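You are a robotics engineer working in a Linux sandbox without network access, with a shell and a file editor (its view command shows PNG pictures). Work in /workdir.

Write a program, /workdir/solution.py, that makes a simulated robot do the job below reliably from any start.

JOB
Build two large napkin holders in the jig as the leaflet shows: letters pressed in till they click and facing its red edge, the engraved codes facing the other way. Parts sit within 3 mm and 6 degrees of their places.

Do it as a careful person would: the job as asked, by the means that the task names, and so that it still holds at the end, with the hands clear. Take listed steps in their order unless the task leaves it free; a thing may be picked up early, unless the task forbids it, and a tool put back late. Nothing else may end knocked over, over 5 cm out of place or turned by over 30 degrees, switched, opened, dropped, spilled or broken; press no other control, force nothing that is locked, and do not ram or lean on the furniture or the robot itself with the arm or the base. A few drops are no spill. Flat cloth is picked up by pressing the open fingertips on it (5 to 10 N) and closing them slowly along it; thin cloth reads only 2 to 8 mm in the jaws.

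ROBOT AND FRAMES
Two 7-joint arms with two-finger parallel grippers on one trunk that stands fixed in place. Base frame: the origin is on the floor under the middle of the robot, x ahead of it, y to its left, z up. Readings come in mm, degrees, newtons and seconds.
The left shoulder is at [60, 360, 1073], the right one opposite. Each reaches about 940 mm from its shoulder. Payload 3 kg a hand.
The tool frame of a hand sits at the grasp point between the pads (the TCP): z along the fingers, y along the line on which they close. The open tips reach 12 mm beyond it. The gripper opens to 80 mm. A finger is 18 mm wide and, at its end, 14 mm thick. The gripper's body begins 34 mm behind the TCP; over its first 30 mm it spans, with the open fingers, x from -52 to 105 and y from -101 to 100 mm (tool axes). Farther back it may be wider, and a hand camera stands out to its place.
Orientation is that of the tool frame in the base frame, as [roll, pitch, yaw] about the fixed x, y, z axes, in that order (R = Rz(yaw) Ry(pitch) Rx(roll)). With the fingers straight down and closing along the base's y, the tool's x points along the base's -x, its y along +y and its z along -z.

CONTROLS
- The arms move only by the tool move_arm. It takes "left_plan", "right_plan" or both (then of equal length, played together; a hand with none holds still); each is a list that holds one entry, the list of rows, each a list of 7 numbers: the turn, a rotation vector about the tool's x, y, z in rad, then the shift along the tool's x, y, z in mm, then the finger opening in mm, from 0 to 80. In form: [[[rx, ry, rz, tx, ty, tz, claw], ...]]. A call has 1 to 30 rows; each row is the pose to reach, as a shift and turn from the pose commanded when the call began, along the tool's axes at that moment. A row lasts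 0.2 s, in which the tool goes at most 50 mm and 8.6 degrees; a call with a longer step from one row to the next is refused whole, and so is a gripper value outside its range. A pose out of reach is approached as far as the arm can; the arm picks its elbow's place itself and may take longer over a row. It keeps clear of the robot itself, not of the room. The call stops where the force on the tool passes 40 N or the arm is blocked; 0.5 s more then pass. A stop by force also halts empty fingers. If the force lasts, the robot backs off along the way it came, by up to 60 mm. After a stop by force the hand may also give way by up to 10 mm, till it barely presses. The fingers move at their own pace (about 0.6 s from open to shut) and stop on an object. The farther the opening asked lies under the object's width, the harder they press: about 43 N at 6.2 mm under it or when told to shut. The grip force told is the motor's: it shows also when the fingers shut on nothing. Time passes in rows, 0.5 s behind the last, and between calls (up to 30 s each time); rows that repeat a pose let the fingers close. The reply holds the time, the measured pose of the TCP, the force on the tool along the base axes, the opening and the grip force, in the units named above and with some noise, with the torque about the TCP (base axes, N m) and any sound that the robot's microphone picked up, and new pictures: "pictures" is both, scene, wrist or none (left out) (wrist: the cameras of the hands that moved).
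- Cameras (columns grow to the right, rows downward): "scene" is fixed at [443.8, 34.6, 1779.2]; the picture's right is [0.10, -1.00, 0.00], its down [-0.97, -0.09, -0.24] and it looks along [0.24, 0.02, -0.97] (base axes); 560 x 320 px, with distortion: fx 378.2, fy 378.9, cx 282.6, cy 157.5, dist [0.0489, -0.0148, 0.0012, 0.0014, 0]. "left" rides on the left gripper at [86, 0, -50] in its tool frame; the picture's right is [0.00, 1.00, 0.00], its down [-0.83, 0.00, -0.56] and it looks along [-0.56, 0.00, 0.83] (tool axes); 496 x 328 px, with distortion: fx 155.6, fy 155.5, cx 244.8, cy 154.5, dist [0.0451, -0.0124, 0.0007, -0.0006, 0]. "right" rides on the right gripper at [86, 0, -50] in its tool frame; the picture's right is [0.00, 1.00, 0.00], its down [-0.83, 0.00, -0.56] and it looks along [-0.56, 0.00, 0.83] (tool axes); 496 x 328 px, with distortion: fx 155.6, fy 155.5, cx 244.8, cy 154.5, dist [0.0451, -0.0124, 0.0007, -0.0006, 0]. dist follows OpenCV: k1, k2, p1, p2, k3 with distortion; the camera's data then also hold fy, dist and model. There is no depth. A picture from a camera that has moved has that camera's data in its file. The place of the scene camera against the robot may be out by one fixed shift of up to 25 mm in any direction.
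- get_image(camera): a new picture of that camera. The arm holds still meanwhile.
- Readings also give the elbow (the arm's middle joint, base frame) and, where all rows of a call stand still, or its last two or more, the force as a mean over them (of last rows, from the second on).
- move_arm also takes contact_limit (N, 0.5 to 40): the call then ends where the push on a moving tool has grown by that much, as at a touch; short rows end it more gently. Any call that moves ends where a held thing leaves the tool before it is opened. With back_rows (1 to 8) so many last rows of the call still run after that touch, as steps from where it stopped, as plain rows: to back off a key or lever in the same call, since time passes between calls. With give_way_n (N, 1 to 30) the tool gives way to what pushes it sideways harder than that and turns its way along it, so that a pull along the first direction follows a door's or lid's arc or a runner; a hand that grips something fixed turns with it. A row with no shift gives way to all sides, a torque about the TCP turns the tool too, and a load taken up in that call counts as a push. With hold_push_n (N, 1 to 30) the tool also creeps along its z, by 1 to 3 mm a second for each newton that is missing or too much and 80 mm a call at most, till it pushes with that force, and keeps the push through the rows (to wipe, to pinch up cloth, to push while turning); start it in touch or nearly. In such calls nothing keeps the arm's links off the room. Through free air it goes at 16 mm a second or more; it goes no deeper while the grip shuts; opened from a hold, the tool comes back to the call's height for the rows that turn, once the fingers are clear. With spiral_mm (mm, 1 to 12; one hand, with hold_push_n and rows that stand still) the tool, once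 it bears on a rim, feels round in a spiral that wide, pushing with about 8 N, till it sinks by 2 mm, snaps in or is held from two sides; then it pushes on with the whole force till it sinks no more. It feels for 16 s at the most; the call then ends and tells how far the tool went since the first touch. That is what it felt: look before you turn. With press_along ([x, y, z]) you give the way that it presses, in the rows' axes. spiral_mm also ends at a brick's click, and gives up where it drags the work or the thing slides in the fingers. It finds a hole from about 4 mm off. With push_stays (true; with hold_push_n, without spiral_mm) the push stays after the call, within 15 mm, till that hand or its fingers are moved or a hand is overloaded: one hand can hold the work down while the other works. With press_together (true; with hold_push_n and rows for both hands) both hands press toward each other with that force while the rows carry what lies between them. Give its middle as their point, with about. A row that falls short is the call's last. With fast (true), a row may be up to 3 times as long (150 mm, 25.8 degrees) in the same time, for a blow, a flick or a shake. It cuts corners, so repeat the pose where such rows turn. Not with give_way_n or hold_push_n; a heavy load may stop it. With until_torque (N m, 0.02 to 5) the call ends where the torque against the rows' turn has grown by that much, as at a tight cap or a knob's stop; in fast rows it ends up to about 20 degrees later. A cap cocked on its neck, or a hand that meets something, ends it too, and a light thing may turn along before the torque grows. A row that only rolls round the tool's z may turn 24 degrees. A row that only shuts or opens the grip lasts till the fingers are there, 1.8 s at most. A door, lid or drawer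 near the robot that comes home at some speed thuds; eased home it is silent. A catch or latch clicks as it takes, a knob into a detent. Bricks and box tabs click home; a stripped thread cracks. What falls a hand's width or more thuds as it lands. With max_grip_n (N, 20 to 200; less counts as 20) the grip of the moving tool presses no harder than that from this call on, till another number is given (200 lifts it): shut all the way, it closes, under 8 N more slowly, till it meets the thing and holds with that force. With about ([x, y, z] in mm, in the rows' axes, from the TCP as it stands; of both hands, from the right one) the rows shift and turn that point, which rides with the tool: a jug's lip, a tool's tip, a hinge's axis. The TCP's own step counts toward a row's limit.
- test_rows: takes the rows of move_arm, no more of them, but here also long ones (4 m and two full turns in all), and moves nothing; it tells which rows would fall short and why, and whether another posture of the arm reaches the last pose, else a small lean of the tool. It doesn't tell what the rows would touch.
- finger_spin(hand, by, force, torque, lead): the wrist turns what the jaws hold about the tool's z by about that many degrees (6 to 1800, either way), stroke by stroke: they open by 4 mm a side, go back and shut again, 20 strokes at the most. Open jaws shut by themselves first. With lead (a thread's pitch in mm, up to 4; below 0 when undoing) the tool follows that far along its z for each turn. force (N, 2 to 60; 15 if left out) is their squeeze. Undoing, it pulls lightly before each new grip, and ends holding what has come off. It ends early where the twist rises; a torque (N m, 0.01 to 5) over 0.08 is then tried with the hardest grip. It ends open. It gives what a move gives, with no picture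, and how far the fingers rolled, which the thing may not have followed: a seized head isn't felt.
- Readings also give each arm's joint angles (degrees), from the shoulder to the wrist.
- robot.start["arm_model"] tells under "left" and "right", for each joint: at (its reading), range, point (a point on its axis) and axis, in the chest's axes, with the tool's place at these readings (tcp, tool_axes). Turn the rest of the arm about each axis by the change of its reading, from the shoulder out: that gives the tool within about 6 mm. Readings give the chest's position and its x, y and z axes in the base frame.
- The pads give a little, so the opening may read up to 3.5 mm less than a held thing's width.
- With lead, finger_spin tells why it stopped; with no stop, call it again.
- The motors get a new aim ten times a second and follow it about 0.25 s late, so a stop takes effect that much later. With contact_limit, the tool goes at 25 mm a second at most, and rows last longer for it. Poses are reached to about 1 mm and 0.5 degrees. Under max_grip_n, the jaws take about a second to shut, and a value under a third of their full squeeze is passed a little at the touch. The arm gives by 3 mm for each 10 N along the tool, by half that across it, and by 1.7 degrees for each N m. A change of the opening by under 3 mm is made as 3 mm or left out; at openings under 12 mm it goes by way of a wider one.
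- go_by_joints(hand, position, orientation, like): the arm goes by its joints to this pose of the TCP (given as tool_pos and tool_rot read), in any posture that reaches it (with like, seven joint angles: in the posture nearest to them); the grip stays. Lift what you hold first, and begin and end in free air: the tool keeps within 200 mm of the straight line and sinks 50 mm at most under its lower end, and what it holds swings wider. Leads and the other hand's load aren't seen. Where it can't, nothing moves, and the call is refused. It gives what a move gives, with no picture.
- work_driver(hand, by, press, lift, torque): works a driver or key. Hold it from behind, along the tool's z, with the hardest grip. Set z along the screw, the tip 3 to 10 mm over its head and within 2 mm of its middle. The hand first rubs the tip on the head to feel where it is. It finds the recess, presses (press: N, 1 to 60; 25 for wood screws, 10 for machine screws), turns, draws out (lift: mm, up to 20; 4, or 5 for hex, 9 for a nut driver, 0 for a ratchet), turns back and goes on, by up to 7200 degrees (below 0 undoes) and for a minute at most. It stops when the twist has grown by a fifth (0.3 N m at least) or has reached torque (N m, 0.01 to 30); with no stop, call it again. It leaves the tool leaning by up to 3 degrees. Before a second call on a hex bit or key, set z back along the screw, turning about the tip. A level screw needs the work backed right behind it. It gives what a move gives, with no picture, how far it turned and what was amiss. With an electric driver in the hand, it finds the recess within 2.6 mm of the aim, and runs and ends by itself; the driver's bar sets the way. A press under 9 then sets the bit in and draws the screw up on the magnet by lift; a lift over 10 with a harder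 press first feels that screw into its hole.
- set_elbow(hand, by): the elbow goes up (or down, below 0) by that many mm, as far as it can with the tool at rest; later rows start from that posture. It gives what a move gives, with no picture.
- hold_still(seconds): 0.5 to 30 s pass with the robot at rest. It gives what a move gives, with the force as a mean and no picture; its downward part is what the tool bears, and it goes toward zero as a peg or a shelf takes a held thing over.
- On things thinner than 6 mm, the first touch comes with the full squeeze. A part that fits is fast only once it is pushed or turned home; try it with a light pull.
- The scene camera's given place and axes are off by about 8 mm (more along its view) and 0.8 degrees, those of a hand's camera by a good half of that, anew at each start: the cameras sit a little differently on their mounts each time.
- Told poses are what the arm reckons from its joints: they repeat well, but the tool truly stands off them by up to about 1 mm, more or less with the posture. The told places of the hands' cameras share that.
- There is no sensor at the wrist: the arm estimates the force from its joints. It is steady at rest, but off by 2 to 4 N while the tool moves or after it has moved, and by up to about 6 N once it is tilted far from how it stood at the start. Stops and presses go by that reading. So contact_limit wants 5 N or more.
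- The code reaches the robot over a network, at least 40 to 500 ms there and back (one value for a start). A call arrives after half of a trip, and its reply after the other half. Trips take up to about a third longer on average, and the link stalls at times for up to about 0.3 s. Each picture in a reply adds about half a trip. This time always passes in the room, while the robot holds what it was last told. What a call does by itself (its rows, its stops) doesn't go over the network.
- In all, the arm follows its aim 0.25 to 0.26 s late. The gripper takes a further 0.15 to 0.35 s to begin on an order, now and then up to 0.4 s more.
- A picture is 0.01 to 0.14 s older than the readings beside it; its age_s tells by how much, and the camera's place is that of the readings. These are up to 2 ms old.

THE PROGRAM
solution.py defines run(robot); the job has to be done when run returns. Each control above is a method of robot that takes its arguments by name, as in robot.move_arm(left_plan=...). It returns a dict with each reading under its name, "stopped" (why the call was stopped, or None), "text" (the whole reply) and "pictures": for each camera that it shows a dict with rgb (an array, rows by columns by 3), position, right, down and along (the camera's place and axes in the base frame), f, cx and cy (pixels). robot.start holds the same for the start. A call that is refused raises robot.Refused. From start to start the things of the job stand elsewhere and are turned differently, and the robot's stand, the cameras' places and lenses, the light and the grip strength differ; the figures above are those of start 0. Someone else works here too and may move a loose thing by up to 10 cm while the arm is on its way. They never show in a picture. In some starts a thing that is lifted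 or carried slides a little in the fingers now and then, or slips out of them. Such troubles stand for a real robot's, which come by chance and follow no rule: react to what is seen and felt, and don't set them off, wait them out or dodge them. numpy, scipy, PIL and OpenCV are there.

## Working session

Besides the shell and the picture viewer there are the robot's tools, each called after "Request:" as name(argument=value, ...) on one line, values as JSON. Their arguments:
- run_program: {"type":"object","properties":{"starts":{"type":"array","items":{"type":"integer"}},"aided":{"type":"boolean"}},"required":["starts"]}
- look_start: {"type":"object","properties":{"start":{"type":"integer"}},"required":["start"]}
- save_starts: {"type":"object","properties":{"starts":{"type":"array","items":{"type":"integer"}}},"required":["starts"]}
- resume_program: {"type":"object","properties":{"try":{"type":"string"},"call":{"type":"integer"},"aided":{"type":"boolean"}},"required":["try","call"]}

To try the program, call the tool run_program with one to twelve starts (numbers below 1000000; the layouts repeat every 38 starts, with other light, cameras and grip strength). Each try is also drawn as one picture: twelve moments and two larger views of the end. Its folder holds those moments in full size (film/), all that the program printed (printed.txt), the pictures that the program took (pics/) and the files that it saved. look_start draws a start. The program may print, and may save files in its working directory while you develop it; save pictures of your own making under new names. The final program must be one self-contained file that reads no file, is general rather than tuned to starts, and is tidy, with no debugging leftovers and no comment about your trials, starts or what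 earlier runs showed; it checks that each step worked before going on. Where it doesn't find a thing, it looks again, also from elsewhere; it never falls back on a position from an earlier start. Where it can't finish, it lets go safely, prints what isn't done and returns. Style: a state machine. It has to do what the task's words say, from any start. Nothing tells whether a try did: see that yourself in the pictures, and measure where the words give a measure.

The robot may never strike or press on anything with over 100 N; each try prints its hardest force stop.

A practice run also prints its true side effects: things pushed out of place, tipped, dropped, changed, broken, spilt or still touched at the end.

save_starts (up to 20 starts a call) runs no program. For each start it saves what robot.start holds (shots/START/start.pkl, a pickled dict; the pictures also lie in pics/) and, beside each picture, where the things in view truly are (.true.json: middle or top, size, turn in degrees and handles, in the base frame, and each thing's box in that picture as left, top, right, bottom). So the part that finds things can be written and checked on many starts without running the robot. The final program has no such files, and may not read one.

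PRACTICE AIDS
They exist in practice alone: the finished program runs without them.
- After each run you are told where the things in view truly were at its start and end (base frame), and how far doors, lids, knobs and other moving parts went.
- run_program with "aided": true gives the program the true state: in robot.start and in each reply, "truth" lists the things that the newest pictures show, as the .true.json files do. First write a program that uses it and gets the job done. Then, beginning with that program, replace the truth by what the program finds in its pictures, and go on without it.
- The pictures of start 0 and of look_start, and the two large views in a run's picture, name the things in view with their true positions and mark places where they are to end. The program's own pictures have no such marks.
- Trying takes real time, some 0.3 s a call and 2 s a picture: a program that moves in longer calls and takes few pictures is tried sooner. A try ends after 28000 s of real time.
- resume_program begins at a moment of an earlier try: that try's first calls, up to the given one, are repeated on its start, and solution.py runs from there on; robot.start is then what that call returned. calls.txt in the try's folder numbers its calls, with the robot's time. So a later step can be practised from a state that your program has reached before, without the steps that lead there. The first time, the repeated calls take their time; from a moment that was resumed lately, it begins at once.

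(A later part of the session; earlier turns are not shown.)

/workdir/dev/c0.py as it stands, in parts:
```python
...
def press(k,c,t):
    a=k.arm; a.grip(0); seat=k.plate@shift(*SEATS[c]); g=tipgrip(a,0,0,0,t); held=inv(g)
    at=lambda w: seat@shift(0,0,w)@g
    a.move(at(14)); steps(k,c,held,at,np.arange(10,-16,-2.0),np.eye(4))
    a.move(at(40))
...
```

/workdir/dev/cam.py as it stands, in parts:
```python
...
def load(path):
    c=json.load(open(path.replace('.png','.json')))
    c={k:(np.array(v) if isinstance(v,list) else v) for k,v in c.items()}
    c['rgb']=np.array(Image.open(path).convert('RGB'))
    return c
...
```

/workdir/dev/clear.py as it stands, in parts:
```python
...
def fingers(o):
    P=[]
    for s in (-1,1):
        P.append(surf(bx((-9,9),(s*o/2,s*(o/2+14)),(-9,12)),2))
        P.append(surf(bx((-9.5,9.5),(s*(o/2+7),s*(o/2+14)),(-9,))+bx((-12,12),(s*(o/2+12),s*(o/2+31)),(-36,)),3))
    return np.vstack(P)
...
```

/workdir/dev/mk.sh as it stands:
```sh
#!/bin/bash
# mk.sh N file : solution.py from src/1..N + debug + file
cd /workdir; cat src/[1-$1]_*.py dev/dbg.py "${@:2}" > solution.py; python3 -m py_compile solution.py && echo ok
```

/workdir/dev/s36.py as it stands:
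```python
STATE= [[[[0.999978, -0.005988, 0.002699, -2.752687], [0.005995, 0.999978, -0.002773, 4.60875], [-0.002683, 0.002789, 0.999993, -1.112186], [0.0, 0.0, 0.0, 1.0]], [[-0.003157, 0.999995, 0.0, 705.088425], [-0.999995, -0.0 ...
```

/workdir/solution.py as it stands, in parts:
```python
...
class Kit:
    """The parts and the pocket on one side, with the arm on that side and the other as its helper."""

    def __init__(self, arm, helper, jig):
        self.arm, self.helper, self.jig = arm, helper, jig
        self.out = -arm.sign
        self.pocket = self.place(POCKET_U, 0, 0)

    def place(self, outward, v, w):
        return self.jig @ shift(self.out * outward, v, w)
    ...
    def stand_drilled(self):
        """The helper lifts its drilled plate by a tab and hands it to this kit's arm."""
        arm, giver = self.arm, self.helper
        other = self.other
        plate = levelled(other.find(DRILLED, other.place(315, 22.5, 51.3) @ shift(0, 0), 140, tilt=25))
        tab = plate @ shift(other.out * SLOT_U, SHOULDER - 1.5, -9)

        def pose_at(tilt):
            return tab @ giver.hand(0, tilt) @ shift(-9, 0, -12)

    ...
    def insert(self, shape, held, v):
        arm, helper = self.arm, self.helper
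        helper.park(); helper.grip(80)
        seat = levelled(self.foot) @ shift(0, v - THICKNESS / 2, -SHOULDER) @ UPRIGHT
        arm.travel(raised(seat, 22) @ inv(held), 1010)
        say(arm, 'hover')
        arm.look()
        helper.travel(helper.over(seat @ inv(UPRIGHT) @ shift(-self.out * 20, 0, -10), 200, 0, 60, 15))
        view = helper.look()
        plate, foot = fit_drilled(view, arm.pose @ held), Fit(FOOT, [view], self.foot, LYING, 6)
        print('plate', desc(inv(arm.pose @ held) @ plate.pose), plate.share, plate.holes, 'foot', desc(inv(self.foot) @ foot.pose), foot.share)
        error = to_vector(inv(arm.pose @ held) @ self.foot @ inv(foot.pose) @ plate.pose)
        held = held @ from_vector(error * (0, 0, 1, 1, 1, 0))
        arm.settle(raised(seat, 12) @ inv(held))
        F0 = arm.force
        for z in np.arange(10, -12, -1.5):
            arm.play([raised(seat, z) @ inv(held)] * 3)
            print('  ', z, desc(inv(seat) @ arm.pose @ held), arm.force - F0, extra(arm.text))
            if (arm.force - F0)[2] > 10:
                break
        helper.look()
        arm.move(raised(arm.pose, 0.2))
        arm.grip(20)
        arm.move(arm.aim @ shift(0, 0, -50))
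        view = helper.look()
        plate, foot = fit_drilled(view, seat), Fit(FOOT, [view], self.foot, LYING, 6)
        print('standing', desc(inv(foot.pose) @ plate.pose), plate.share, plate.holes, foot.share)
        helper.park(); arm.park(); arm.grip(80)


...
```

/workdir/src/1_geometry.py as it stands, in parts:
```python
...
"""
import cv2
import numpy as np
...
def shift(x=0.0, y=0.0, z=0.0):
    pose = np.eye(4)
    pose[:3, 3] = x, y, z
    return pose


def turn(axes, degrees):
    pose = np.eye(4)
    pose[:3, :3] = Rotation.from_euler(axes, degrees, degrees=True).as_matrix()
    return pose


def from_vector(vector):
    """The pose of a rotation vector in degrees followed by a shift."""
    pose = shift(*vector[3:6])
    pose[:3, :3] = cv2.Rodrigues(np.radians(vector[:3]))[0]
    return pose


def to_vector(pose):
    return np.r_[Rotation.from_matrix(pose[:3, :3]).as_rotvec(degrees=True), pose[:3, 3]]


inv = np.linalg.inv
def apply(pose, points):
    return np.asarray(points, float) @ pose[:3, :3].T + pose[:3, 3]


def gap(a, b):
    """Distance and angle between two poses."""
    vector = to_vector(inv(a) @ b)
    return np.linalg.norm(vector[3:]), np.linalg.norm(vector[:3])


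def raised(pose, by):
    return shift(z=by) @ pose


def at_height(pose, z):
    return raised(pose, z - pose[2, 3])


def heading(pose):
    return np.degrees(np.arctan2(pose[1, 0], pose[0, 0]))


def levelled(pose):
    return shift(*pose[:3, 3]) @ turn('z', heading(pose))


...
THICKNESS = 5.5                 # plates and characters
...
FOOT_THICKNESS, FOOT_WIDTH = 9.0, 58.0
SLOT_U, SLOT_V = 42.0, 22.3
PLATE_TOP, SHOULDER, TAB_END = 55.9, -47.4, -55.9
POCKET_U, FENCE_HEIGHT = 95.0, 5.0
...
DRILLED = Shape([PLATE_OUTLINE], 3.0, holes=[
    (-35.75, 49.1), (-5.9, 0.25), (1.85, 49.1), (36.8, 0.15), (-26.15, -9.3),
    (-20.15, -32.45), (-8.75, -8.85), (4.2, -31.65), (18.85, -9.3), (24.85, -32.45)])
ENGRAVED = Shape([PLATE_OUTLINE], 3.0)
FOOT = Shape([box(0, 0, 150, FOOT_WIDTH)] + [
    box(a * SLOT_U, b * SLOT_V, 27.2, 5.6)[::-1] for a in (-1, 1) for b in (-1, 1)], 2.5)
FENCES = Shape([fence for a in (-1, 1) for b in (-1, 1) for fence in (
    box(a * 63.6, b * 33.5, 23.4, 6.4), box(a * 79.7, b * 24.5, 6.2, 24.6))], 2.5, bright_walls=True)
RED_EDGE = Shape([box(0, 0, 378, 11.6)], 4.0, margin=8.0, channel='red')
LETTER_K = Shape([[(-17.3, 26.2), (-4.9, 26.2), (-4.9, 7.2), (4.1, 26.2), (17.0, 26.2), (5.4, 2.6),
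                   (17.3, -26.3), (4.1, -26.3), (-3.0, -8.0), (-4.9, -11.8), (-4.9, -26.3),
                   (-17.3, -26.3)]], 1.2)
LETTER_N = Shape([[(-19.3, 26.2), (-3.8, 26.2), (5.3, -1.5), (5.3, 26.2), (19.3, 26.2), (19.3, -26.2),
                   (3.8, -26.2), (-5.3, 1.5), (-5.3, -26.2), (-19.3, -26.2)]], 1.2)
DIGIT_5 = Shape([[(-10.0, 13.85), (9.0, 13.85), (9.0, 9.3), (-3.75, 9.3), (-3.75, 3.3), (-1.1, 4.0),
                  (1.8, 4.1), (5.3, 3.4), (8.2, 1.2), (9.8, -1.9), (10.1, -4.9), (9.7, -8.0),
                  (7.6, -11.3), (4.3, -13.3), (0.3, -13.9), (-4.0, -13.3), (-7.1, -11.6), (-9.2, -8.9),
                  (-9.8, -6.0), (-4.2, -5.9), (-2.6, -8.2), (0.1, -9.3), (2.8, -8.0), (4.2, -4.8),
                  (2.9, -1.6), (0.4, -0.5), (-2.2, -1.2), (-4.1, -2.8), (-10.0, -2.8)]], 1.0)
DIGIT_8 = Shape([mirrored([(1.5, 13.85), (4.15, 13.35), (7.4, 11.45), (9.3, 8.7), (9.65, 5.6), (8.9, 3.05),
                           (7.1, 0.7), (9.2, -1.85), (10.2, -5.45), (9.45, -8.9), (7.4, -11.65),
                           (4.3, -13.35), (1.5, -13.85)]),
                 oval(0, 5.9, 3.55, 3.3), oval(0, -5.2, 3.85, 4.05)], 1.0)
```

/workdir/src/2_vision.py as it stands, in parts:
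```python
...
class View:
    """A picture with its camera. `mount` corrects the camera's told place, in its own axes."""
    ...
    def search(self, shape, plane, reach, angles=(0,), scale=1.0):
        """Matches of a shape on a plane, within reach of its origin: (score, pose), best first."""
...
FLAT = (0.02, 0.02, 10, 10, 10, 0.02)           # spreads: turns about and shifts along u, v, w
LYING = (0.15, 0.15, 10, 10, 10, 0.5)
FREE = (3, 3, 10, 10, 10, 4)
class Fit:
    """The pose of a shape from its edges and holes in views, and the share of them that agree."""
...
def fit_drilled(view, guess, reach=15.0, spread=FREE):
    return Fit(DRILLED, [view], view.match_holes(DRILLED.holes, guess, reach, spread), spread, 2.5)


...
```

View /workdir/v/a.png

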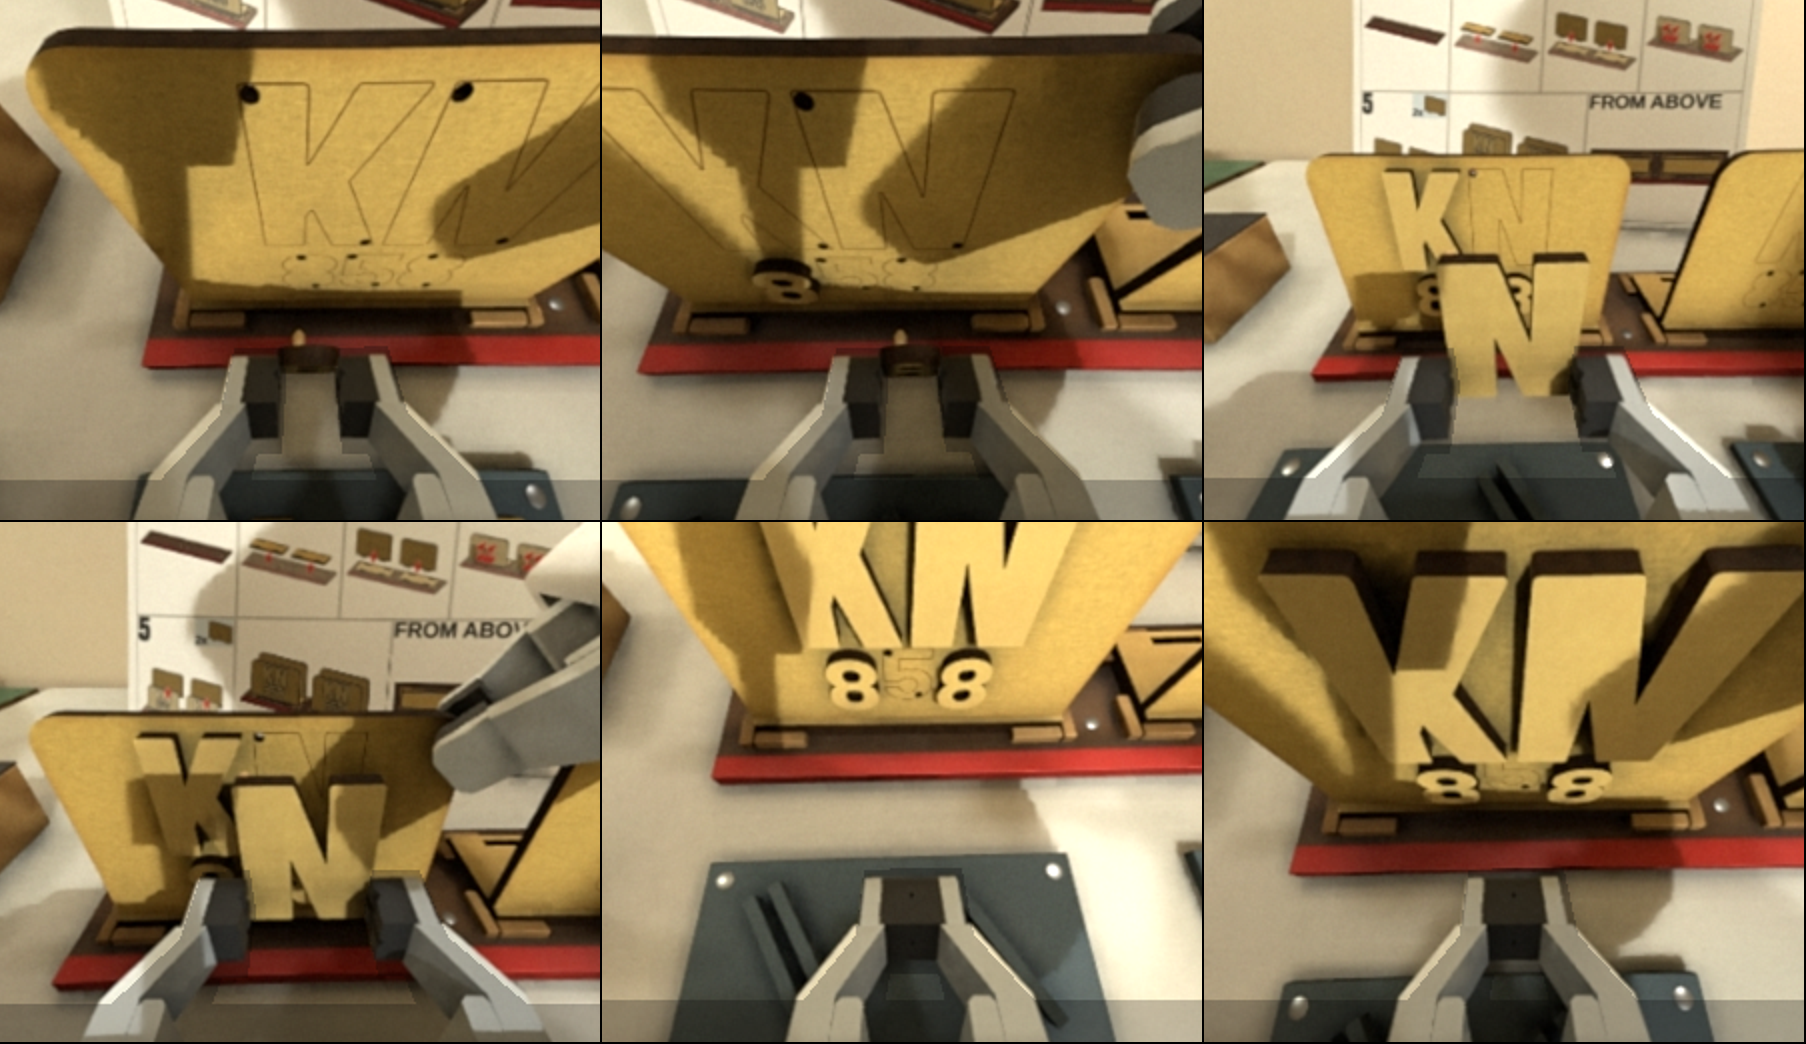

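```bash
cd /workdir; cp -r src /tmp/src_old; cat > src/3_arm.py <<'EOF'


# ---------------------------------------------------------------- the arms

class Failed(Exception):
    """A step did not work."""


AHEAD = turn('z', -90)          # a frame in which v points away from the robot
TRAVEL_HEIGHT = 905.0
LONGEST_STRETCH = 715.0
WRIST_DOWN = (0, 0, 10, 120, 0, 60, -165)       # postures for fingers that point down and ahead
WRIST_AHEAD = (20, 0, 0, 135, -135, 35, -25)
WOBBLE = [shift(*(2.0 * (1 - k / 17) * np.array([np.cos(2.1 * k), np.sin(2.1 * k), (-1) ** k]))) for k in range(18)]


def by_corner(pose, side):
    """The tool's pose that puts a corner of the fingertips, toward the camera (1) or away from it (-1), at `pose`."""
    return pose @ shift(-9 * side, 0, -12)


def line(start, end, step=45.0, angle=8.0):
    """Evenly spaced poses after `start`, up to `end`."""
    distance, degrees = gap(start, end)
    count = max(1, int(np.ceil(max(distance / step, degrees / angle))))
    vector = to_vector(inv(start) @ end)
    return [start @ from_vector(vector * k / count) for k in range(1, count + 1)]


class Arm:
    """One arm. `aim` is the pose last commanded and `pose` the one last measured."""

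    def __init__(self, robot, side):
        self.robot, self.side = robot, side
        self.sign = 1 if side == 'left' else -1
        self.shoulder = np.add(robot.start['chest position'], robot.start['arm_model'][side]['point'][0])
        self.mount = np.eye(4)
        self.claw, self.clicks, self.wrist_ahead = 80.0, 0, False
        self.read(robot.start)
        self.aim = self.pose

    def read(self, reply):
        self.pose = shift(*reply[f'{self.side}_tool_pos']) @ turn('xyz', reply[f'{self.side}_tool_rot'])
        self.force = np.array(reply[f'{self.side}_ft_force'])
        self.opening = reply[f'{self.side}_gripper_width']
        self.joints = np.array(reply[f'{self.side}_joint angles'])
        self.stopped = reply['stopped']
        self.clicks += 'snap' in reply['text']

    def hand(self, yaw=0.0, tilt=0.0, lean=0.0):
        """An orientation in a frame with w up. At zero the fingers point down and close along u,
        with the camera toward v. Yaw turns the camera outward, lean tips the fingers inward and
        tilt tips them toward v."""
        return turn('zyx', (self.sign * yaw, -self.sign * lean, tilt)) @ turn('xz', (180, 90))

    def pinch(self, u, v, depth, tilt):
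        """The tool's pose on a face: closing along u, its lowest edge at (u, v) and that deep."""
        return by_corner(shift(u, v, -depth) @ self.hand(0, tilt), 1 if tilt < 0 else -1)

    def attitude(self, pose):
        """How far the fingers are swung from straight down, as a rotation vector, and the yaw."""
        axis = np.cross((0, 0, -1), pose[:3, 2])
        swing = axis / (np.linalg.norm(axis) + 1e-12) * np.degrees(np.arccos(np.clip(-pose[2, 2], -1, 1)))
        yaw = self.sign * heading(inv(from_vector(np.r_[swing, 0, 0, 0])) @ pose)
        return np.r_[swing, (yaw + 55) % 360 - 55]

    def stretch(self, pose):
        """The distance from the shoulder to the wrist at this pose."""
        to_wrist = apply(inv(pose), self.shoulder) + (0, 0, 207)
        return np.hypot(to_wrist[2], np.hypot(*to_wrist[:2]) - 88)

    def least_tilt(self, pose_at, start=0.0, limit=LONGEST_STRETCH - 10):
        """The smallest tilt from `start` on at which the arm reaches `pose_at(tilt)`."""
        for tilt in np.arange(start, 70, 0.5):
            if self.stretch(pose_at(tilt)) <= limit:
                return tilt
        raise Failed(f'the {self.side} arm cannot reach that far')

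    def play(self, poses, claw=None, **options):
        """Goes through the poses. False if something stopped the arm on the way."""
        self.claw = self.claw if claw is None else claw
        for k in range(0, len(poses), 20):
            part = poses[k:k + 20]
            vectors = [to_vector(inv(self.aim) @ pose) for pose in part]
            rows = [[float(x) for x in (*np.radians(v[:3]), *v[3:], self.claw)] for v in vectors]
            self.read(self.robot.move_arm(**{f'{self.side}_plan': [rows]}, **options))
            if self.stopped:
                self.aim = self.pose
                return False
            self.aim = part[-1]
        return True

    def move(self, *targets, step=45.0, angle=8.0):
        """Goes through free air, and checks that it got there."""
        poses = [p for a, b in zip((self.aim,) + targets, targets) for p in line(a, b, step, angle)]
        arrived = self.play(poses + poses[-1:])
        distance, degrees = gap(self.aim, self.pose)
        if distance > 4 or degrees > 2:
            self.aim, arrived = self.pose, False
        if not arrived:
            raise Failed(f'the {self.side} arm did not get to its pose ({self.stopped or "out of reach"})')

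    def sweep(self, target):
        """Goes straight to the target and turns the way round that the wrist allows."""
        a, b = (np.r_[self.attitude(pose), pose[:3, 3]] for pose in (self.aim, target))
        count = int(max(np.linalg.norm((b - a)[:3]) + abs(b[3] - a[3]), np.linalg.norm((b - a)[4:]) / 5.5) / 8) + 1
        steps = [a + (b - a) * k / count for k in range(1, count)]
        self.move(*[from_vector(np.r_[x[:3], x[4:]]) @ AHEAD @ self.hand(x[3]) for x in steps], target)

    def travel(self, target, height=TRAVEL_HEIGHT):
        """Goes up, across and down."""
        if self.aim[2, 3] < height - 1:
            self.move(at_height(self.aim, height))
        self.sweep(at_height(target, max(height, target[2, 3])))
        if target[2, 3] < height:
            self.move(target)

    def turn_wrist(self, ahead):
        """Changes between the two postures of the wrist, high up on the arm's own side."""
        if ahead == self.wrist_ahead:
            return
        down = shift(560, self.sign * 270, 1030) @ AHEAD @ self.hand(0)
        level = shift(600, self.sign * 230, 1030) @ AHEAD @ self.hand(0, 70)
        start, end, posture = (down, level, WRIST_AHEAD) if ahead else (level, down, WRIST_DOWN)
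        self.travel(start)
        angles = Rotation.from_matrix(end[:3, :3]).as_euler('xyz', degrees=True)
        self.read(self.robot.go_by_joints(hand=self.side, position=end[:3, 3].tolist(), orientation=angles.tolist(), like=list(posture)))
        self.aim, self.wrist_ahead = self.pose if self.stopped else end, abs(self.joints[4]) > 90
        if self.stopped:
            raise Failed(f'the {self.side} arm was stopped ({self.stopped})')

    def park(self):
        self.turn_wrist(False)
        self.travel(shift(430, self.sign * 370, 1000) @ AHEAD @ self.hand(45))

    def feel(self, target, limit=6.0, step=2.0):
        """Goes toward the target till it touches. True if it did."""
        return not self.play(line(self.aim, target, step, 2.0), contact_limit=limit)

    def settle(self, target, tolerance=0.35):
        """Comes to rest at the target in fading wobbles, which free the joints of their friction.
        Gives the shift of the aim that makes up for the arm's sag."""
        sag = np.zeros(3)
        for k in range(7):
            offset = shift(*-sag)
            self.move(*[offset @ target @ wobble for wobble in WOBBLE])
            error = self.pose[:3, 3] - target[:3, 3]
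            if (np.abs(error) < tolerance).all():
                break
            sag += error / (k + 1)
        return offset

    def grip(self, opening, force=200):
        """Opens or shuts the fingers and gives the opening that they came to."""
        self.play([self.aim] * 3, opening, max_grip_n=force)
        return self.opening

    def expect(self, width, what):
        """Checks that the fingers hold something of that width."""
        if not width - 3.5 < self.opening < width + 2:
            raise Failed(f'the {self.side} hand does not hold the {what}')

    def over(self, place, distance=130.0, yaw=0.0, tilt=20.0, lean=0.0):
        """A pose from which the camera sees the place beside the fingers."""
        def pose_at(t):
            return place @ self.hand(yaw, t, lean) @ shift(0.33 * distance - 86, 0, 50 - 0.95 * distance)

        return pose_at(self.least_tilt(pose_at, tilt, LONGEST_STRETCH - 20))

    def look(self):
        reply = self.robot.get_image(camera=self.side)
        self.read(reply)
        return View(reply['pictures'][self.side], self.mount, self.pose, self.opening)
EOF
cat > src/4_job.py <<'EOF'


# ---------------------------------------------------------------- the job

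UPRIGHT = turn('x', 90)         # a plate that stands with its face toward the red edge
TRAY_TOP = 12.3                 # the faces of the characters on their rails, in the jig's frame


@dataclass(frozen=True)
class Character:
    """`tray` is its place as (outward, v) in the jig's frame, `seat` its place on the plate and
    `holes` numbers its two holes. `pinch` is the grip for Arm.pinch and `width` its width.

    A character that goes in beside another is pinched just under its face, as there is no room
    for a finger between them. It is hung in its holes, top first by `pitch`, and then pressed
    home with the shut fingertips, whose (v, tilt) is `press`."""
    name: str
    shape: Shape
    tray: tuple
    seat: tuple
    holes: tuple
    pinch: tuple
    width: float
    pitch: float = 0.5
    press: tuple = None


CHARACTERS = (
    Character('left 8', DIGIT_8, (105, -197.5), (-23.12, -20.84), (4, 5), (0, 9, 5.0, -28), 19.3),
    Character('right 8', DIGIT_8, (53, -197.5), (21.9, -20.84), (8, 9), (0, 9, 5.0, -28), 19.3),
    Character('K', LETTER_K, (141, -129.5), (-20.32, 24.74), (0, 1), (-3.95, -6.4, 4.5, 9), 26.7),
    Character('N', LETTER_N, (69, -129.5), (19.27, 24.47), (2, 3), (0, -23, 1.25, 1), 38.6, 1.2, (-2, 5)),
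    Character('5', DIGIT_5, (157, -197.5), (-0.73, -20.9), (6, 7), (-0.5, 12.8, 1.2, -20), 19.0, 0.0, (1, -30)),
)

CALIBRATION_VIEWS = [(105, 200, 0, 20), (150, 110, 0, 20), (55, 110, 0, 20), (105, 120, 0, -5), (105, 130, 0, 45),
                     (105, 120, 45, 10), (105, 120, 90, 0, -15), (105, 120, 90, 0, 15), (105, 120, 135, 0),
                     (135, 110, 180, -10), (75, 110, 180, -10)]
SEARCH = [(0, 0), (0, 1), (0, -1), (1, 0), (-1, 0), (1, 1), (-1, -1), (1, -1), (-1, 1), (0, 2), (0, -2), (2, 0), (-2, 0)]


def above_foot(points, _):
    return points[:, 1] > SHOULDER + 4


def survey(arm):
    arm.travel(shift(560, 60 * arm.sign, 1000) @ AHEAD @ arm.hand(0, 25))
    view = arm.look()
    pose = view.search(RED_EDGE, shift(730, 0, 748) @ AHEAD, 200, (-6, -3, 0, 3, 6), 0.5)[0][1]
    return Fit(RED_EDGE, [view], pose, FLAT).pose @ shift(0, 46.4)


class Kit:
    """The parts and the pocket on one side, with the arm on that side and the other as its helper."""

    def __init__(self, arm, helper, jig):
        self.arm, self.helper, self.jig = arm, helper, jig
        self.out = -arm.sign
        self.pocket = self.place(POCKET_U, 0, 0)
        self.other = self.foot = self.plate = self.backstop = None
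        self.pressed = []

    def place(self, outward, v, w):
        return self.jig @ shift(self.out * outward, v, w)

    def slot(self, v):
        """The pose of a plate in the foot's slots at v, taking the face toward the red edge."""
        return levelled(self.foot) @ shift(0, v - THICKNESS / 2, -SHOULDER) @ UPRIGHT

    # ------------------------------------------------------------ measuring

    def calibrate(self):
        arm = self.arm
        letters = {c.shape: self.place(*c.tray, TRAY_TOP) for c in CHARACTERS[2:4]}
        sightings = []
        for outward, distance, *angles in CALIBRATION_VIEWS:
            arm.travel(arm.over(self.place(outward, -129.5, TRAY_TOP), distance, *angles), 0 if sightings else TRAVEL_HEIGHT)
            view = arm.look()
            for shape, place in letters.items():
                fit = Fit(shape, [view], view.search(shape, place, 20)[0][1], (0.7, 0.7, 10, 10, 10, 5))
                if fit.share > 0.6:
                    sightings.append((shape, view, fit))
        arm.mount, scatter = calibrate(sightings)
        note('mount', to_vector(arm.mount), scatter, len(sightings))

    def measure_pocket(self):
        arm = self.arm
        views = []
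        for distance, *angles in ((150, 0, 30), (130, 90, 10, -10)):
            arm.travel(arm.over(self.pocket @ shift(0, -10), distance, *angles), 860)
            views.append(arm.look())
        top = views[0].search(FENCES, raised(self.pocket, FENCE_HEIGHT), 15, (-2, 0, 2))[0][1]
        fit = Fit(FENCES, views, top, LYING[:5] + (3,))
        self.pocket = raised(levelled(fit.pose), -FENCE_HEIGHT)
        self.jig = self.pocket @ shift(-self.out * POCKET_U)
        note('pocket', desc(self.pocket), fit.share)

    def find(self, shape, place, distance=150.0, height=TRAVEL_HEIGHT, spread=LYING, **angles):
        arm = self.arm
        arm.travel(arm.over(place, distance, **angles), height)
        view = arm.look()
        score, pose = view.search(shape, place, 25, (-10, -5, 0, 5, 10))[0]
        fit = Fit(shape, [view], pose, spread)
        note('find', desc(inv(place) @ fit.pose), score, fit.share, fit.holes)
        if fit.share < 0.45:
            raise Failed('not found')
        return fit.pose

    # ------------------------------------------------------------ the foot

    def lay_foot(self):
        arm = self.arm
        foot = levelled(self.find(FOOT, self.place(315, -200.5, 14.6), 170, yaw=180, tilt=0))
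        arm.grip(0)
        start, end = (by_corner(foot @ shift(0, v, -6) @ arm.hand(180, 10), 1) for v in (34, 22))
        arm.travel(start, 0)
        arm.move(end, step=3)
        arm.move(raised(start, 25))
        arm.grip(80)
        foot = levelled(self.find(FOOT, foot @ shift(0, -8), 170, 0, yaw=180, tilt=0))
        arm.travel(by_corner(foot @ shift(self.out * 10, -7, -6) @ arm.hand(90, 3, 20), 1))
        arm.grip(0)
        arm.expect(FOOT_WIDTH, 'foot')
        held = inv(arm.pose) @ foot @ shift(0, -7)
        arm.move(shift(-15, 0, 30) @ arm.aim)
        held = self.foot_in_hand(held)

        def pose_at(tilt, v=0.0, w=0.0):
            return self.pocket @ shift(0, v - FOOT_WIDTH / 2, w) @ turn('x', tilt) @ shift(0, FOOT_WIDTH / 2, FOOT_THICKNESS) @ inv(held)

        tilt = arm.least_tilt(lambda t: pose_at(t, 2), 1)
        behind = 2.5 if tilt > 7 else 0.0
        arm.travel(pose_at(tilt, behind, 25))
        held = self.foot_in_hand(held)
        offset = arm.settle(pose_at(tilt, behind, 10), 0.5)
        arm.feel(offset @ pose_at(tilt, behind, -4))
        note('down', tilt, desc(inv(self.pocket) @ arm.pose @ inv(pose_at(tilt)) @ self.pocket))
        arm.move(raised(arm.pose, 0.7))
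        if behind:
            arm.feel(shift(-7) @ arm.aim, 5, 1)
            note('fence', desc(inv(self.pocket) @ arm.pose @ inv(pose_at(tilt)) @ self.pocket))
        arm.grip(64)
        arm.move(raised(arm.aim, 30))
        arm.grip(80)
        self.foot = self.find(FOOT, raised(self.pocket, FOOT_THICKNESS), 140, 0, FREE, tilt=25)
        arm.park()

    def foot_in_hand(self, held):
        arm = self.arm
        fit = Fit(FOOT, [arm.look()], arm.pose @ held, FREE, 10)
        note('held', desc(inv(arm.pose @ held) @ fit.pose), fit.share)
        arm.expect(FOOT_WIDTH, 'foot')
        return inv(arm.pose) @ fit.pose

    # ------------------------------------------------------------ the plates

    def stand_drilled(self):
        """The helper lifts the drilled plate on its side by a tab and hands it to this kit's arm."""
        arm, giver, other = self.arm, self.helper, self.other
        plate = levelled(other.find(DRILLED, other.place(315, 22.5, 51.3), 140, tilt=25))

        def pose_at(tilt):
            return by_corner(plate @ shift(other.out * SLOT_U, SHOULDER - 1.5, -9) @ giver.hand(0, tilt), 1)

        giver.grip(40)
        giver.travel(pose_at(giver.least_tilt(pose_at)), 880)
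        giver.grip(0)
        giver.expect(27, 'drilled plate')
        held = inv(giver.pose) @ plate
        giver.move(raised(giver.aim, 20))
        held = self.drilled_in_hand(giver, giver, held)
        giver.turn_wrist(True)
        giver.travel(shift(600, 0, 940) @ AHEAD @ UPRIGHT @ inv(held), 920)
        held = self.drilled_in_hand(giver, giver, held)
        plate = giver.pose @ held
        grasp = plate @ shift(self.out * 48, PLATE_TOP - 12, -THICKNESS / 2) @ inv(UPRIGHT) @ arm.hand(90, 0, 35)
        arm.grip(30)
        arm.travel(grasp @ shift(0, 0, -50))
        arm.move(grasp)
        arm.grip(0)
        arm.expect(THICKNESS, 'drilled plate')
        giver.grip(40)
        giver.move(giver.aim @ shift(0, 0, -70))
        held = self.drilled_in_hand(arm, giver, inv(arm.pose) @ plate)
        giver.travel(shift(480, giver.sign * 250, 980) @ AHEAD @ giver.hand(0, 70))
        arm.travel(raised(self.slot(-SLOT_V), 22) @ inv(held), 1010)
        view = self.watch()
        plate, foot = fit_drilled(view, arm.pose @ held), Fit(FOOT, [view], self.foot, LYING, 6)
        note('plate', desc(inv(arm.pose @ held) @ plate.pose), plate.share, plate.holes, 'foot', desc(inv(self.foot) @ foot.pose), foot.share)
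        error = to_vector(inv(arm.pose @ held) @ self.foot @ inv(foot.pose) @ plate.pose)
        self.insert(held @ from_vector(error * (0, 0, 1, 1, 1, 0)), -SLOT_V)
        view = giver.look()
        plate, foot = fit_drilled(view, self.slot(-SLOT_V)), Fit(FOOT, [view], self.foot, LYING, 6)
        note('standing', desc(inv(foot.pose) @ plate.pose), plate.share, plate.holes, foot.share)
        self.plate = self.slot(-SLOT_V)
        giver.move(shift(-60) @ giver.aim)
        giver.park()
        arm.park()

    def drilled_in_hand(self, holder, viewer, held):
        fit = fit_drilled(viewer.look(), holder.pose @ held)
        note('held', desc(inv(holder.pose @ held) @ fit.pose), fit.share, fit.holes)
        return inv(holder.pose) @ fit.pose

    def watch(self):
        """The helper's view of the foot from the front."""
        helper = self.helper
        helper.turn_wrist(True)
        pose = helper.over(self.foot @ shift(-self.out * 20, -25, 37), 200, 0, 60, 15)
        helper.travel(shift(-50) @ pose)
        helper.move(pose)
        return helper.look()

    def insert(self, held, v):
        """Feels the held plate's tabs into the slots at v and lets go of it."""
        arm = self.arm

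        def pose_at(tilt, height=0.0, across=0.0, behind=0.0):
            tabs = shift(0, TAB_END, -THICKNESS / 2)
            return self.slot(v) @ shift(across, height, -behind) @ tabs @ turn('x', tilt) @ inv(tabs) @ inv(held)

        def lower(across, behind):
            offset = arm.settle(pose_at(tilt, 13, across, behind))
            arm.feel(offset @ pose_at(tilt, -3, across, behind), 6, 1)
            return (arm.pose @ inv(pose_at(tilt)))[2, 3]

        tilt = arm.least_tilt(pose_at, 0, LONGEST_STRETCH - 3)
        arm.move(pose_at(tilt, 16, 0, -np.sign(v) * 6))
        top = lower(0, -np.sign(v) * 6)
        for across, behind in 0.8 * np.array(SEARCH):
            arm.move(raised(arm.aim, 13 - top))
            height = lower(across, behind)
            note('insert', tilt, across, behind, top, height, arm.force)
            if height < top - 2:
                break
        else:
            raise Failed('the tabs did not find their slots')
        arm.move(raised(arm.aim, 0.2))
        arm.grip(14)
        if tilt:
            upright = pose_at(0, height, across, behind)
            arm.move(upright @ turn('x', 0) if False else shift(*upright[:3, 3]) @ self.tilted(upright), step=3)
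        arm.move(arm.aim @ shift(0, 0, -50))

    def tilted(self, pose):
        """The orientation nearest to that of the pose in which the arm reaches its place."""
        def pose_at(tilt):
            return shift(*pose[:3, 3]) @ turn('y', -tilt) @ shift(*-pose[:3, 3]) @ pose

        return shift(*-pose[:3, 3]) @ pose_at(self.arm.least_tilt(pose_at, 0, LONGEST_STRETCH - 3))

    def stand_engraved(self):
        """Takes the engraved plate from its rack, turns its code away and sets it in the rear slots."""
        arm = self.arm
        plate = self.place(315, -110.5 - THICKNESS / 2, 56) @ UPRIGHT
        views = []
        for outward, tilt in ((25, 40), (-25, 30)):
            arm.travel(arm.over(plate @ inv(UPRIGHT) @ shift(self.out * outward, 0, 10), 180, 0, tilt), 0 if views else TRAVEL_HEIGHT)
            views.append(arm.look())
        fit = Fit(ENGRAVED, views, plate, FREE, 10)
        note('engraved', desc(inv(plate) @ fit.pose), fit.share)
        plate = fit.pose @ shift(0, 0, -THICKNESS) @ turn('y', 180)
        in_hand = shift(self.out * 48, PLATE_TOP - 8, -THICKNESS / 2) @ inv(UPRIGHT) @ arm.hand(90, 0, 35)
        arm.grip(30)
        arm.travel(plate @ in_hand @ shift(0, 0, -40), 930)
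        arm.settle(plate @ in_hand, 0.5)
        arm.grip(0)
        arm.expect(THICKNESS, 'engraved plate')
        held = inv(in_hand)
        note('gripped', desc(inv(plate) @ arm.pose @ held))
        arm.move(raised(arm.aim, 30), step=10)
        arm.travel(shift(600, arm.sign * 260, 965) @ AHEAD @ UPRIGHT @ inv(held), 1010)

        def hover(tilt):
            return self.slot(SLOT_V) @ shift(0, TAB_END + 45) @ turn('x', tilt) @ shift(0, -TAB_END) @ inv(held)

        arm.travel(hover(arm.least_tilt(hover, 0, LONGEST_STRETCH - 3)), 990)
        arm.look()
        view = self.watch()
        front = Fit(DRILLED, [view], self.plate, (1.5, 0.3, 1, 3, 3, 3), 6, above_foot, DRILLED.holes[:0])
        rear = Fit(ENGRAVED, [view], arm.pose @ held, (0.3, 0.3, 5, 5, 5, 1), 10, lambda points, _: points[:, 1] > -10)
        note('front', desc(inv(self.plate) @ front.pose), front.share, 'rear', desc(inv(arm.pose @ held) @ rear.pose), rear.share)
        self.foot = levelled(self.plate @ inv(UPRIGHT) @ shift(0, 0, SHOULDER)) if False else self.foot
        base = self.plate @ shift(0, SHOULDER, -THICKNESS / 2) @ inv(UPRIGHT)
        self.foot = levelled(base) @ shift(0, SLOT_V)
        error = to_vector(inv(arm.pose @ held) @ rear.pose) - to_vector(inv(self.plate) @ front.pose)
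        self.insert(held @ from_vector(error * (0, 0, 1, 1, 1, 0)), SLOT_V)
        view = self.helper.look()
        front = Fit(DRILLED, [view], self.plate, (1.5, 0.3, 1, 3, 3, 3), 6, above_foot, DRILLED.holes[:0])
        rear = Fit(ENGRAVED, [view], self.slot(SLOT_V), (1.5, 0.3, 5, 5, 5, 1), 10, lambda points, _: points[:, 1] > 25)
        note('front', desc(inv(self.plate) @ front.pose), front.share, 'rear', desc(inv(self.slot(SLOT_V)) @ rear.pose), rear.share)
        self.helper.move(shift(-60) @ self.helper.aim)
        self.helper.park()
        arm.park()
EOF
cat > src/5_chars.py <<'EOF'

    # ------------------------------------------------------------ the characters

    def backing(self, behind=0.0):
        """The helper's pose with its open fingers astride the plate's inner top corner, the rear one against the plate."""
        u = apply(inv(self.pocket), self.plate[:3, 3])[0]
        corner = self.pocket @ shift(u - self.out * 67, self.backstop + behind, FOOT_THICKNESS - SHOULDER + 46.5)
        return corner @ turn('xz', (42, -self.out * 67)) @ turn('xz', (180, 90)) @ shift(0, -self.arm.sign * 4.9, -12)

    def standby(self):
        return shift(0, self.out * 120, 90) @ self.backing()

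    def ready_helper(self):
        helper = self.helper
        self.backstop = THICKNESS / 2 - SLOT_V - 1.0
        helper.grip(16)
        helper.travel(shift(*at_height(self.standby(), 980)[:3, 3]) @ AHEAD @ shift(0, -100) @ helper.hand(270), 960)
        helper.travel(self.standby(), 930)

    def dismiss_helper(self):
        helper = self.helper
        helper.travel(shift(*at_height(self.standby(), 980)[:3, 3]) @ AHEAD @ shift(0, -100) @ helper.hand(270), 960)
        helper.park()

    def back_plate(self):
        near = self.backing(4)
        self.helper.move(shift(0, self.out * 25, 45) @ near, near @ shift(0, 0, -20))
        self.helper.move(near, self.backing(), step=2)

    def free_plate(self):
        near = self.backing(3)
        self.helper.move(near, near @ shift(0, 0, -20), shift(0, self.out * 25, 45) @ near, self.standby())

    def see_plate(self, reach=4.0):
        """The standing plate as the arm's camera shows it now."""
        holes = DRILLED.holes[[hole for c in CHARACTERS if c not in self.pressed for hole in c.holes]]
        spread = (1.5, 0.5, 0.15, 2, 0.4, 2) if self.pressed else (1.5, 0.7, 1, 2, 2, 2)
        fit = Fit(DRILLED, [self.arm.look()], self.plate, spread, reach, above_foot, holes)
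        note('plate', to_vector(inv(self.pocket @ shift(0, -SLOT_V - THICKNESS / 2, FOOT_THICKNESS - SHOULDER) @ UPRIGHT) @ fit.pose), fit.holes, fit.share)
        return fit.pose

    def pick(self, character):
        """Takes the character from its rails and gives its pose in the hand."""
        arm, shape = self.arm, character.shape
        _, v, _, tilt = character.pinch
        pinch = arm.pinch(*character.pinch)
        camera = apply(pinch, (86, 0, -50))
        place = self.place(*character.tray, TRAY_TOP)
        arm.grip(0)
        views = []
        for spot in ((0, 32, 62), (0, 75, 62)) if tilt < 0 else ((0, 0, 125), (0, 45, 110)):
            arm.travel(place @ shift(*(spot - camera)) @ pinch, 0 if views else 900)
            views.append(arm.look())
            if len(views) == 1:
                score, pose = views[0].search(shape, place, 12, (-6, 0, 6), 2.0)[0]
                place = Fit(shape, views, pose, FLAT).pose
        fit = Fit(shape, views, place, LYING[:5] + (2,))
        note(character.name, desc(inv(self.place(*character.tray, TRAY_TOP)) @ fit.pose), score, fit.share)
        if fit.share < 0.55:
            raise Failed('not found')
        place = levelled(fit.pose)
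        touch = arm.pinch(0, 0 if tilt < 0 else max(v, -15), 0, tilt)
        arm.move(raised(place, 3) @ touch)
        arm.feel(raised(place, -5) @ touch, 5, 0.5)
        place = at_height(place, place[2, 3] + (inv(place) @ arm.pose @ inv(touch))[2, 3])
        arm.move(raised(place, 8) @ touch)
        arm.grip(character.width + (17 if character.shape is LETTER_K else 11))
        arm.move(raised(place, 8) @ pinch)
        arm.settle(place @ pinch, (0.35, 0.35, 0.2))
        arm.grip(0, 20 if character.press else 200)
        error = to_vector(pinch @ inv(arm.pose) @ place)
        note('grip', error, arm.opening)
        arm.expect(character.width, character.name)
        held = inv(pinch) @ shift(0, *error[4:])
        arm.move(raised(arm.aim, 30), step=15)
        return held

    def press_character(self, character):
        arm = self.arm
        held = self.pick(character)
        arm.turn_wrist(True)

        def pose_at(w, u=0.0, v=0.0):
            pivot = shift(0, character.pinch[1])
            return self.plate @ shift(*character.seat) @ shift(u, v, w) @ pivot @ turn('x', -character.pitch) @ inv(pivot) @ inv(held)

        def depth(plate):
            return (inv(plate) @ arm.pose @ held)[2, 3]

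        arm.travel(pose_at(80), 900)
        self.plate = self.see_plate(6)
        arm.move(pose_at(50))
        self.back_plate()
        if not self.pressed:
            self.plate = self.see_plate()
            self.backstop += 1.7 * np.clip(to_vector(inv(self.slot(-SLOT_V)) @ self.plate)[0], 0, 2)
            self.helper.move(self.backing(), step=1)
        for u, v in 0.8 * np.array(SEARCH[:9]):
            arm.move(pose_at(35))
            view = arm.look()
            arm.expect(character.width, character.name)
            if character.pinch[3] > 0:
                fit = Fit(character.shape, [view], arm.pose @ held, FLAT)
                note('in hand', to_vector(inv(arm.pose @ held) @ fit.pose), fit.share, arm.opening)
            self.plate = self.see_plate()
            offset = arm.settle(pose_at(13, u, v), 0.3)
            rest = arm.force
            w = self.push(lambda w: offset @ pose_at(w, u, v), 11, 1.0, rest, 6)
            seen = depth(self.see_plate())
            note('entry', u, v, depth(self.plate), seen, arm.opening)
            if (depth(self.plate) + seen) / 2 < 7.5:
                break
        else:
            raise Failed(f'the {character.name} did not find its holes')
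        clicks = arm.clicks
        if character.press:
            arm.grip(character.width + 9)
            arm.move(shift(-7) @ arm.aim, step=3)
            tips = self.plate @ shift(*character.seat) @ arm.pinch(0, character.press[0], 0, character.press[1])
            out = self.plate[:3, 2]
            arm.play(line(arm.aim, shift(*11 * out) @ tips, 10, 4), 0, max_grip_n=200)
            arm.move(arm.aim, arm.aim)
            note('hung', truths(arm))
            self.push(lambda w: shift(*w * out) @ tips, 6, 1.5, arm.force, 30)
            arm.move(shift(*11 * out) @ tips, step=4)
        else:
            self.push(lambda w: offset @ pose_at(w, u, v), w - 1.5, 1.5, rest, 27)
            arm.play(line(arm.aim, offset @ pose_at(w + 1, u, v), 3))
            if arm.clicks == clicks:
                raise Failed(f'the {character.name} did not click')
            arm.grip(character.width + 8)
            arm.move(shift(-14) @ arm.aim, step=5)
        arm.move(pose_at(45))
        self.free_plate()
        if arm.clicks == clicks:
            raise Failed(f'the {character.name} did not click')
        self.pressed.append(character)
        arm.move(pose_at(70))
        arm.turn_wrist(False)

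    def push(self, pose_at, start, step, rest, limit):
        """Goes toward the plate step by step, till a click or that force. Gives the last step's w."""
        arm = self.arm
        clicks, trace = arm.clicks, []
        for w in np.arange(start, -20, -step):
            moved = arm.play([pose_at(w)] * 3)
            trace.append('%.0f' % (rest - arm.force)[0])
            if not moved or arm.clicks > clicks or (rest - arm.force)[0] > limit:
                break
        note('push', *trace, 'w', w, 'click' * (arm.clicks > clicks), arm.stopped or '')
        return w
EOF
sed -i 's/^import cv2$/from dataclasses import dataclass\n\nimport cv2/' src/1_geometry.py
cat > dev/dbg.py <<'EOF'


# ---- debug
import pickle, base64
np.set_printoptions(precision=2,suppress=True,linewidth=200)
def desc(p): return np.r_[p[:3,3],Rotation.from_matrix(p[:3,:3]).as_euler('xyz',degrees=True)]
def extra(text):
    return ' | '.join(l for l in text.split('\n') if l.strip() and not any(l.startswith(k) for k in ('time_s','left_','right_','chest','left joints','right joints')))
LOG=[]; CHECK={}; CALLS=[0]; OUT=[]
def note(*a): OUT.append(f'[{CALLS[0]},{len(LOG)-1}] '+' '.join('%.2f'%x if isinstance(x,float) else str(x) for x in a))
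class Counting:
    def __init__(s,r): s.r=r; s.start=r.start; s.Refused=r.Refused
    def __getattr__(s,n):
        def call(**k):
            reply=getattr(s.r,n)(**k); CALLS[0]+=1; s.last=reply
            t=extra(reply['text'])
            if n!='get_image' and t and 'changed by as much' not in t and t!='heard: snap': note('  !',n,t[:200])
            return reply
        return call
_look=Arm.look
def look(self):
    v=_look(self); reply=self.robot.last
    LOG.append(dict(side=self.side,cam=dict(reply['pictures'][self.side]),pose=self.pose,w=self.opening,mount=self.mount,truth=reply.get('truth'),call=CALLS[0],q=self.joints))
    v.idx=len(LOG)-1; v.truth=reply.get('truth') or []
    return v
Arm.look=look
def truths(a,names=('digit','letter')): return [(t['name'][-5:],t['centre'],t['yaw'],t['tilt']) for t in a.look().truth if any(n in t['name'] for n in names) and t['centre'][2]>765]
_move=Arm.move
def move(self,*t,**k):
    try: return _move(self,*t,**k)
    except Failed:
        note('MOVE FAILED target',desc(t[-1]),'at',desc(self.pose),'q',self.joints); raise
Arm.move=move
def checkpoint(name,kits):
    CHECK[name]=(CALLS[0],[dict(kit={n:v for n,v in vars(k).items() if n not in('arm','helper','other','pressed')},pressed=[c.name for c in k.pressed],arm={n:getattr(k.arm,n) for n in ('mount','aim','claw','wrist_ahead')}) for k in kits])
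    note('==',name)
def restore(robot):
    arms=L,R=Arm(robot,'left'),Arm(robot,'right'); CALLS[0],S=pickle.loads(base64.b64decode(STATE))
    kits=[Kit(a,b,np.eye(4)) for a,b in ((L,R),(R,L))]; kits[0].other,kits[1].other=kits[1],kits[0]
    for k,s in zip(kits,S):
        vars(k).update(s['kit']); vars(k.arm).update(s['arm']); k.pressed=[c for c in CHARACTERS if c.name in s['pressed']]
    return kits
def run(robot):
    try: main(Counting(robot)); print('ALL DONE')
    except Failed as e: note('FAILED',e); print(*[o[:200] for o in OUT[-3:]],sep='\n')
    finally:
        pickle.dump(LOG,open('log.pkl','wb')); pickle.dump(CHECK,open('check.pkl','wb')); open('notes.txt','w').write('\n'.join(OUT)+'\n')
EOF
cat > dev/all.py <<'EOF'
def main(robot):
    if 'STATE' in globals(): kits=restore(robot)
    else:
        arms=L,R=Arm(robot,'left'),Arm(robot,'right')
        for a in arms: a.park(); a.grip(80)
        jig=survey(L)
        kits=Kit(L,R,jig),Kit(R,L,jig); kits[0].other,kits[1].other=kits[1],kits[0]
    S=[]
    for i,k in enumerate(kits): S+=[(f'cal{i}',k.calibrate),(f'pocket{i}',k.measure_pocket),(f'foot{i}',k.lay_foot)]
    for i,k in enumerate(kits): S+=[(f'drilled{i}',k.stand_drilled)]
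    for i,k in enumerate(kits): S+=[(f'ready{i}',k.ready_helper)]+[(f'{c.name[0]}{i}',lambda k=k,c=c: k.press_character(c)) for c in CHARACTERS]+[(f'dismiss{i}',lambda k=k:(k.arm.park(),k.dismiss_helper()))]
    for i,k in enumerate(kits): S+=[(f'engraved{i}',k.stand_engraved)]
    names=[n for n,_ in S]
    for n,f in S[names.index(globals().get('FROM','cal0')):]:
        checkpoint(n,kits)
        if n==globals().get('TO'): break
        f()
EOF
cat > dev/rs.py <<'EOF'
import sys,glob,pickle,base64
d=glob.glob(f'/workdir/runs/{sys.argv[1]}*')[0]; C=pickle.load(open(d+'/check.pkl','rb'))[sys.argv[2]]
open('/workdir/dev/s.py','w').write(f'STATE={base64.b64encode(pickle.dumps(C))!r}\nFROM={sys.argv[2]!r}\nTO={(sys.argv[3:] or [None])[0]!r}\n'); print(d.split('/')[-1],C[0])
EOF
dev/mk.sh 5 dev/all.py
```

```text
ok
```

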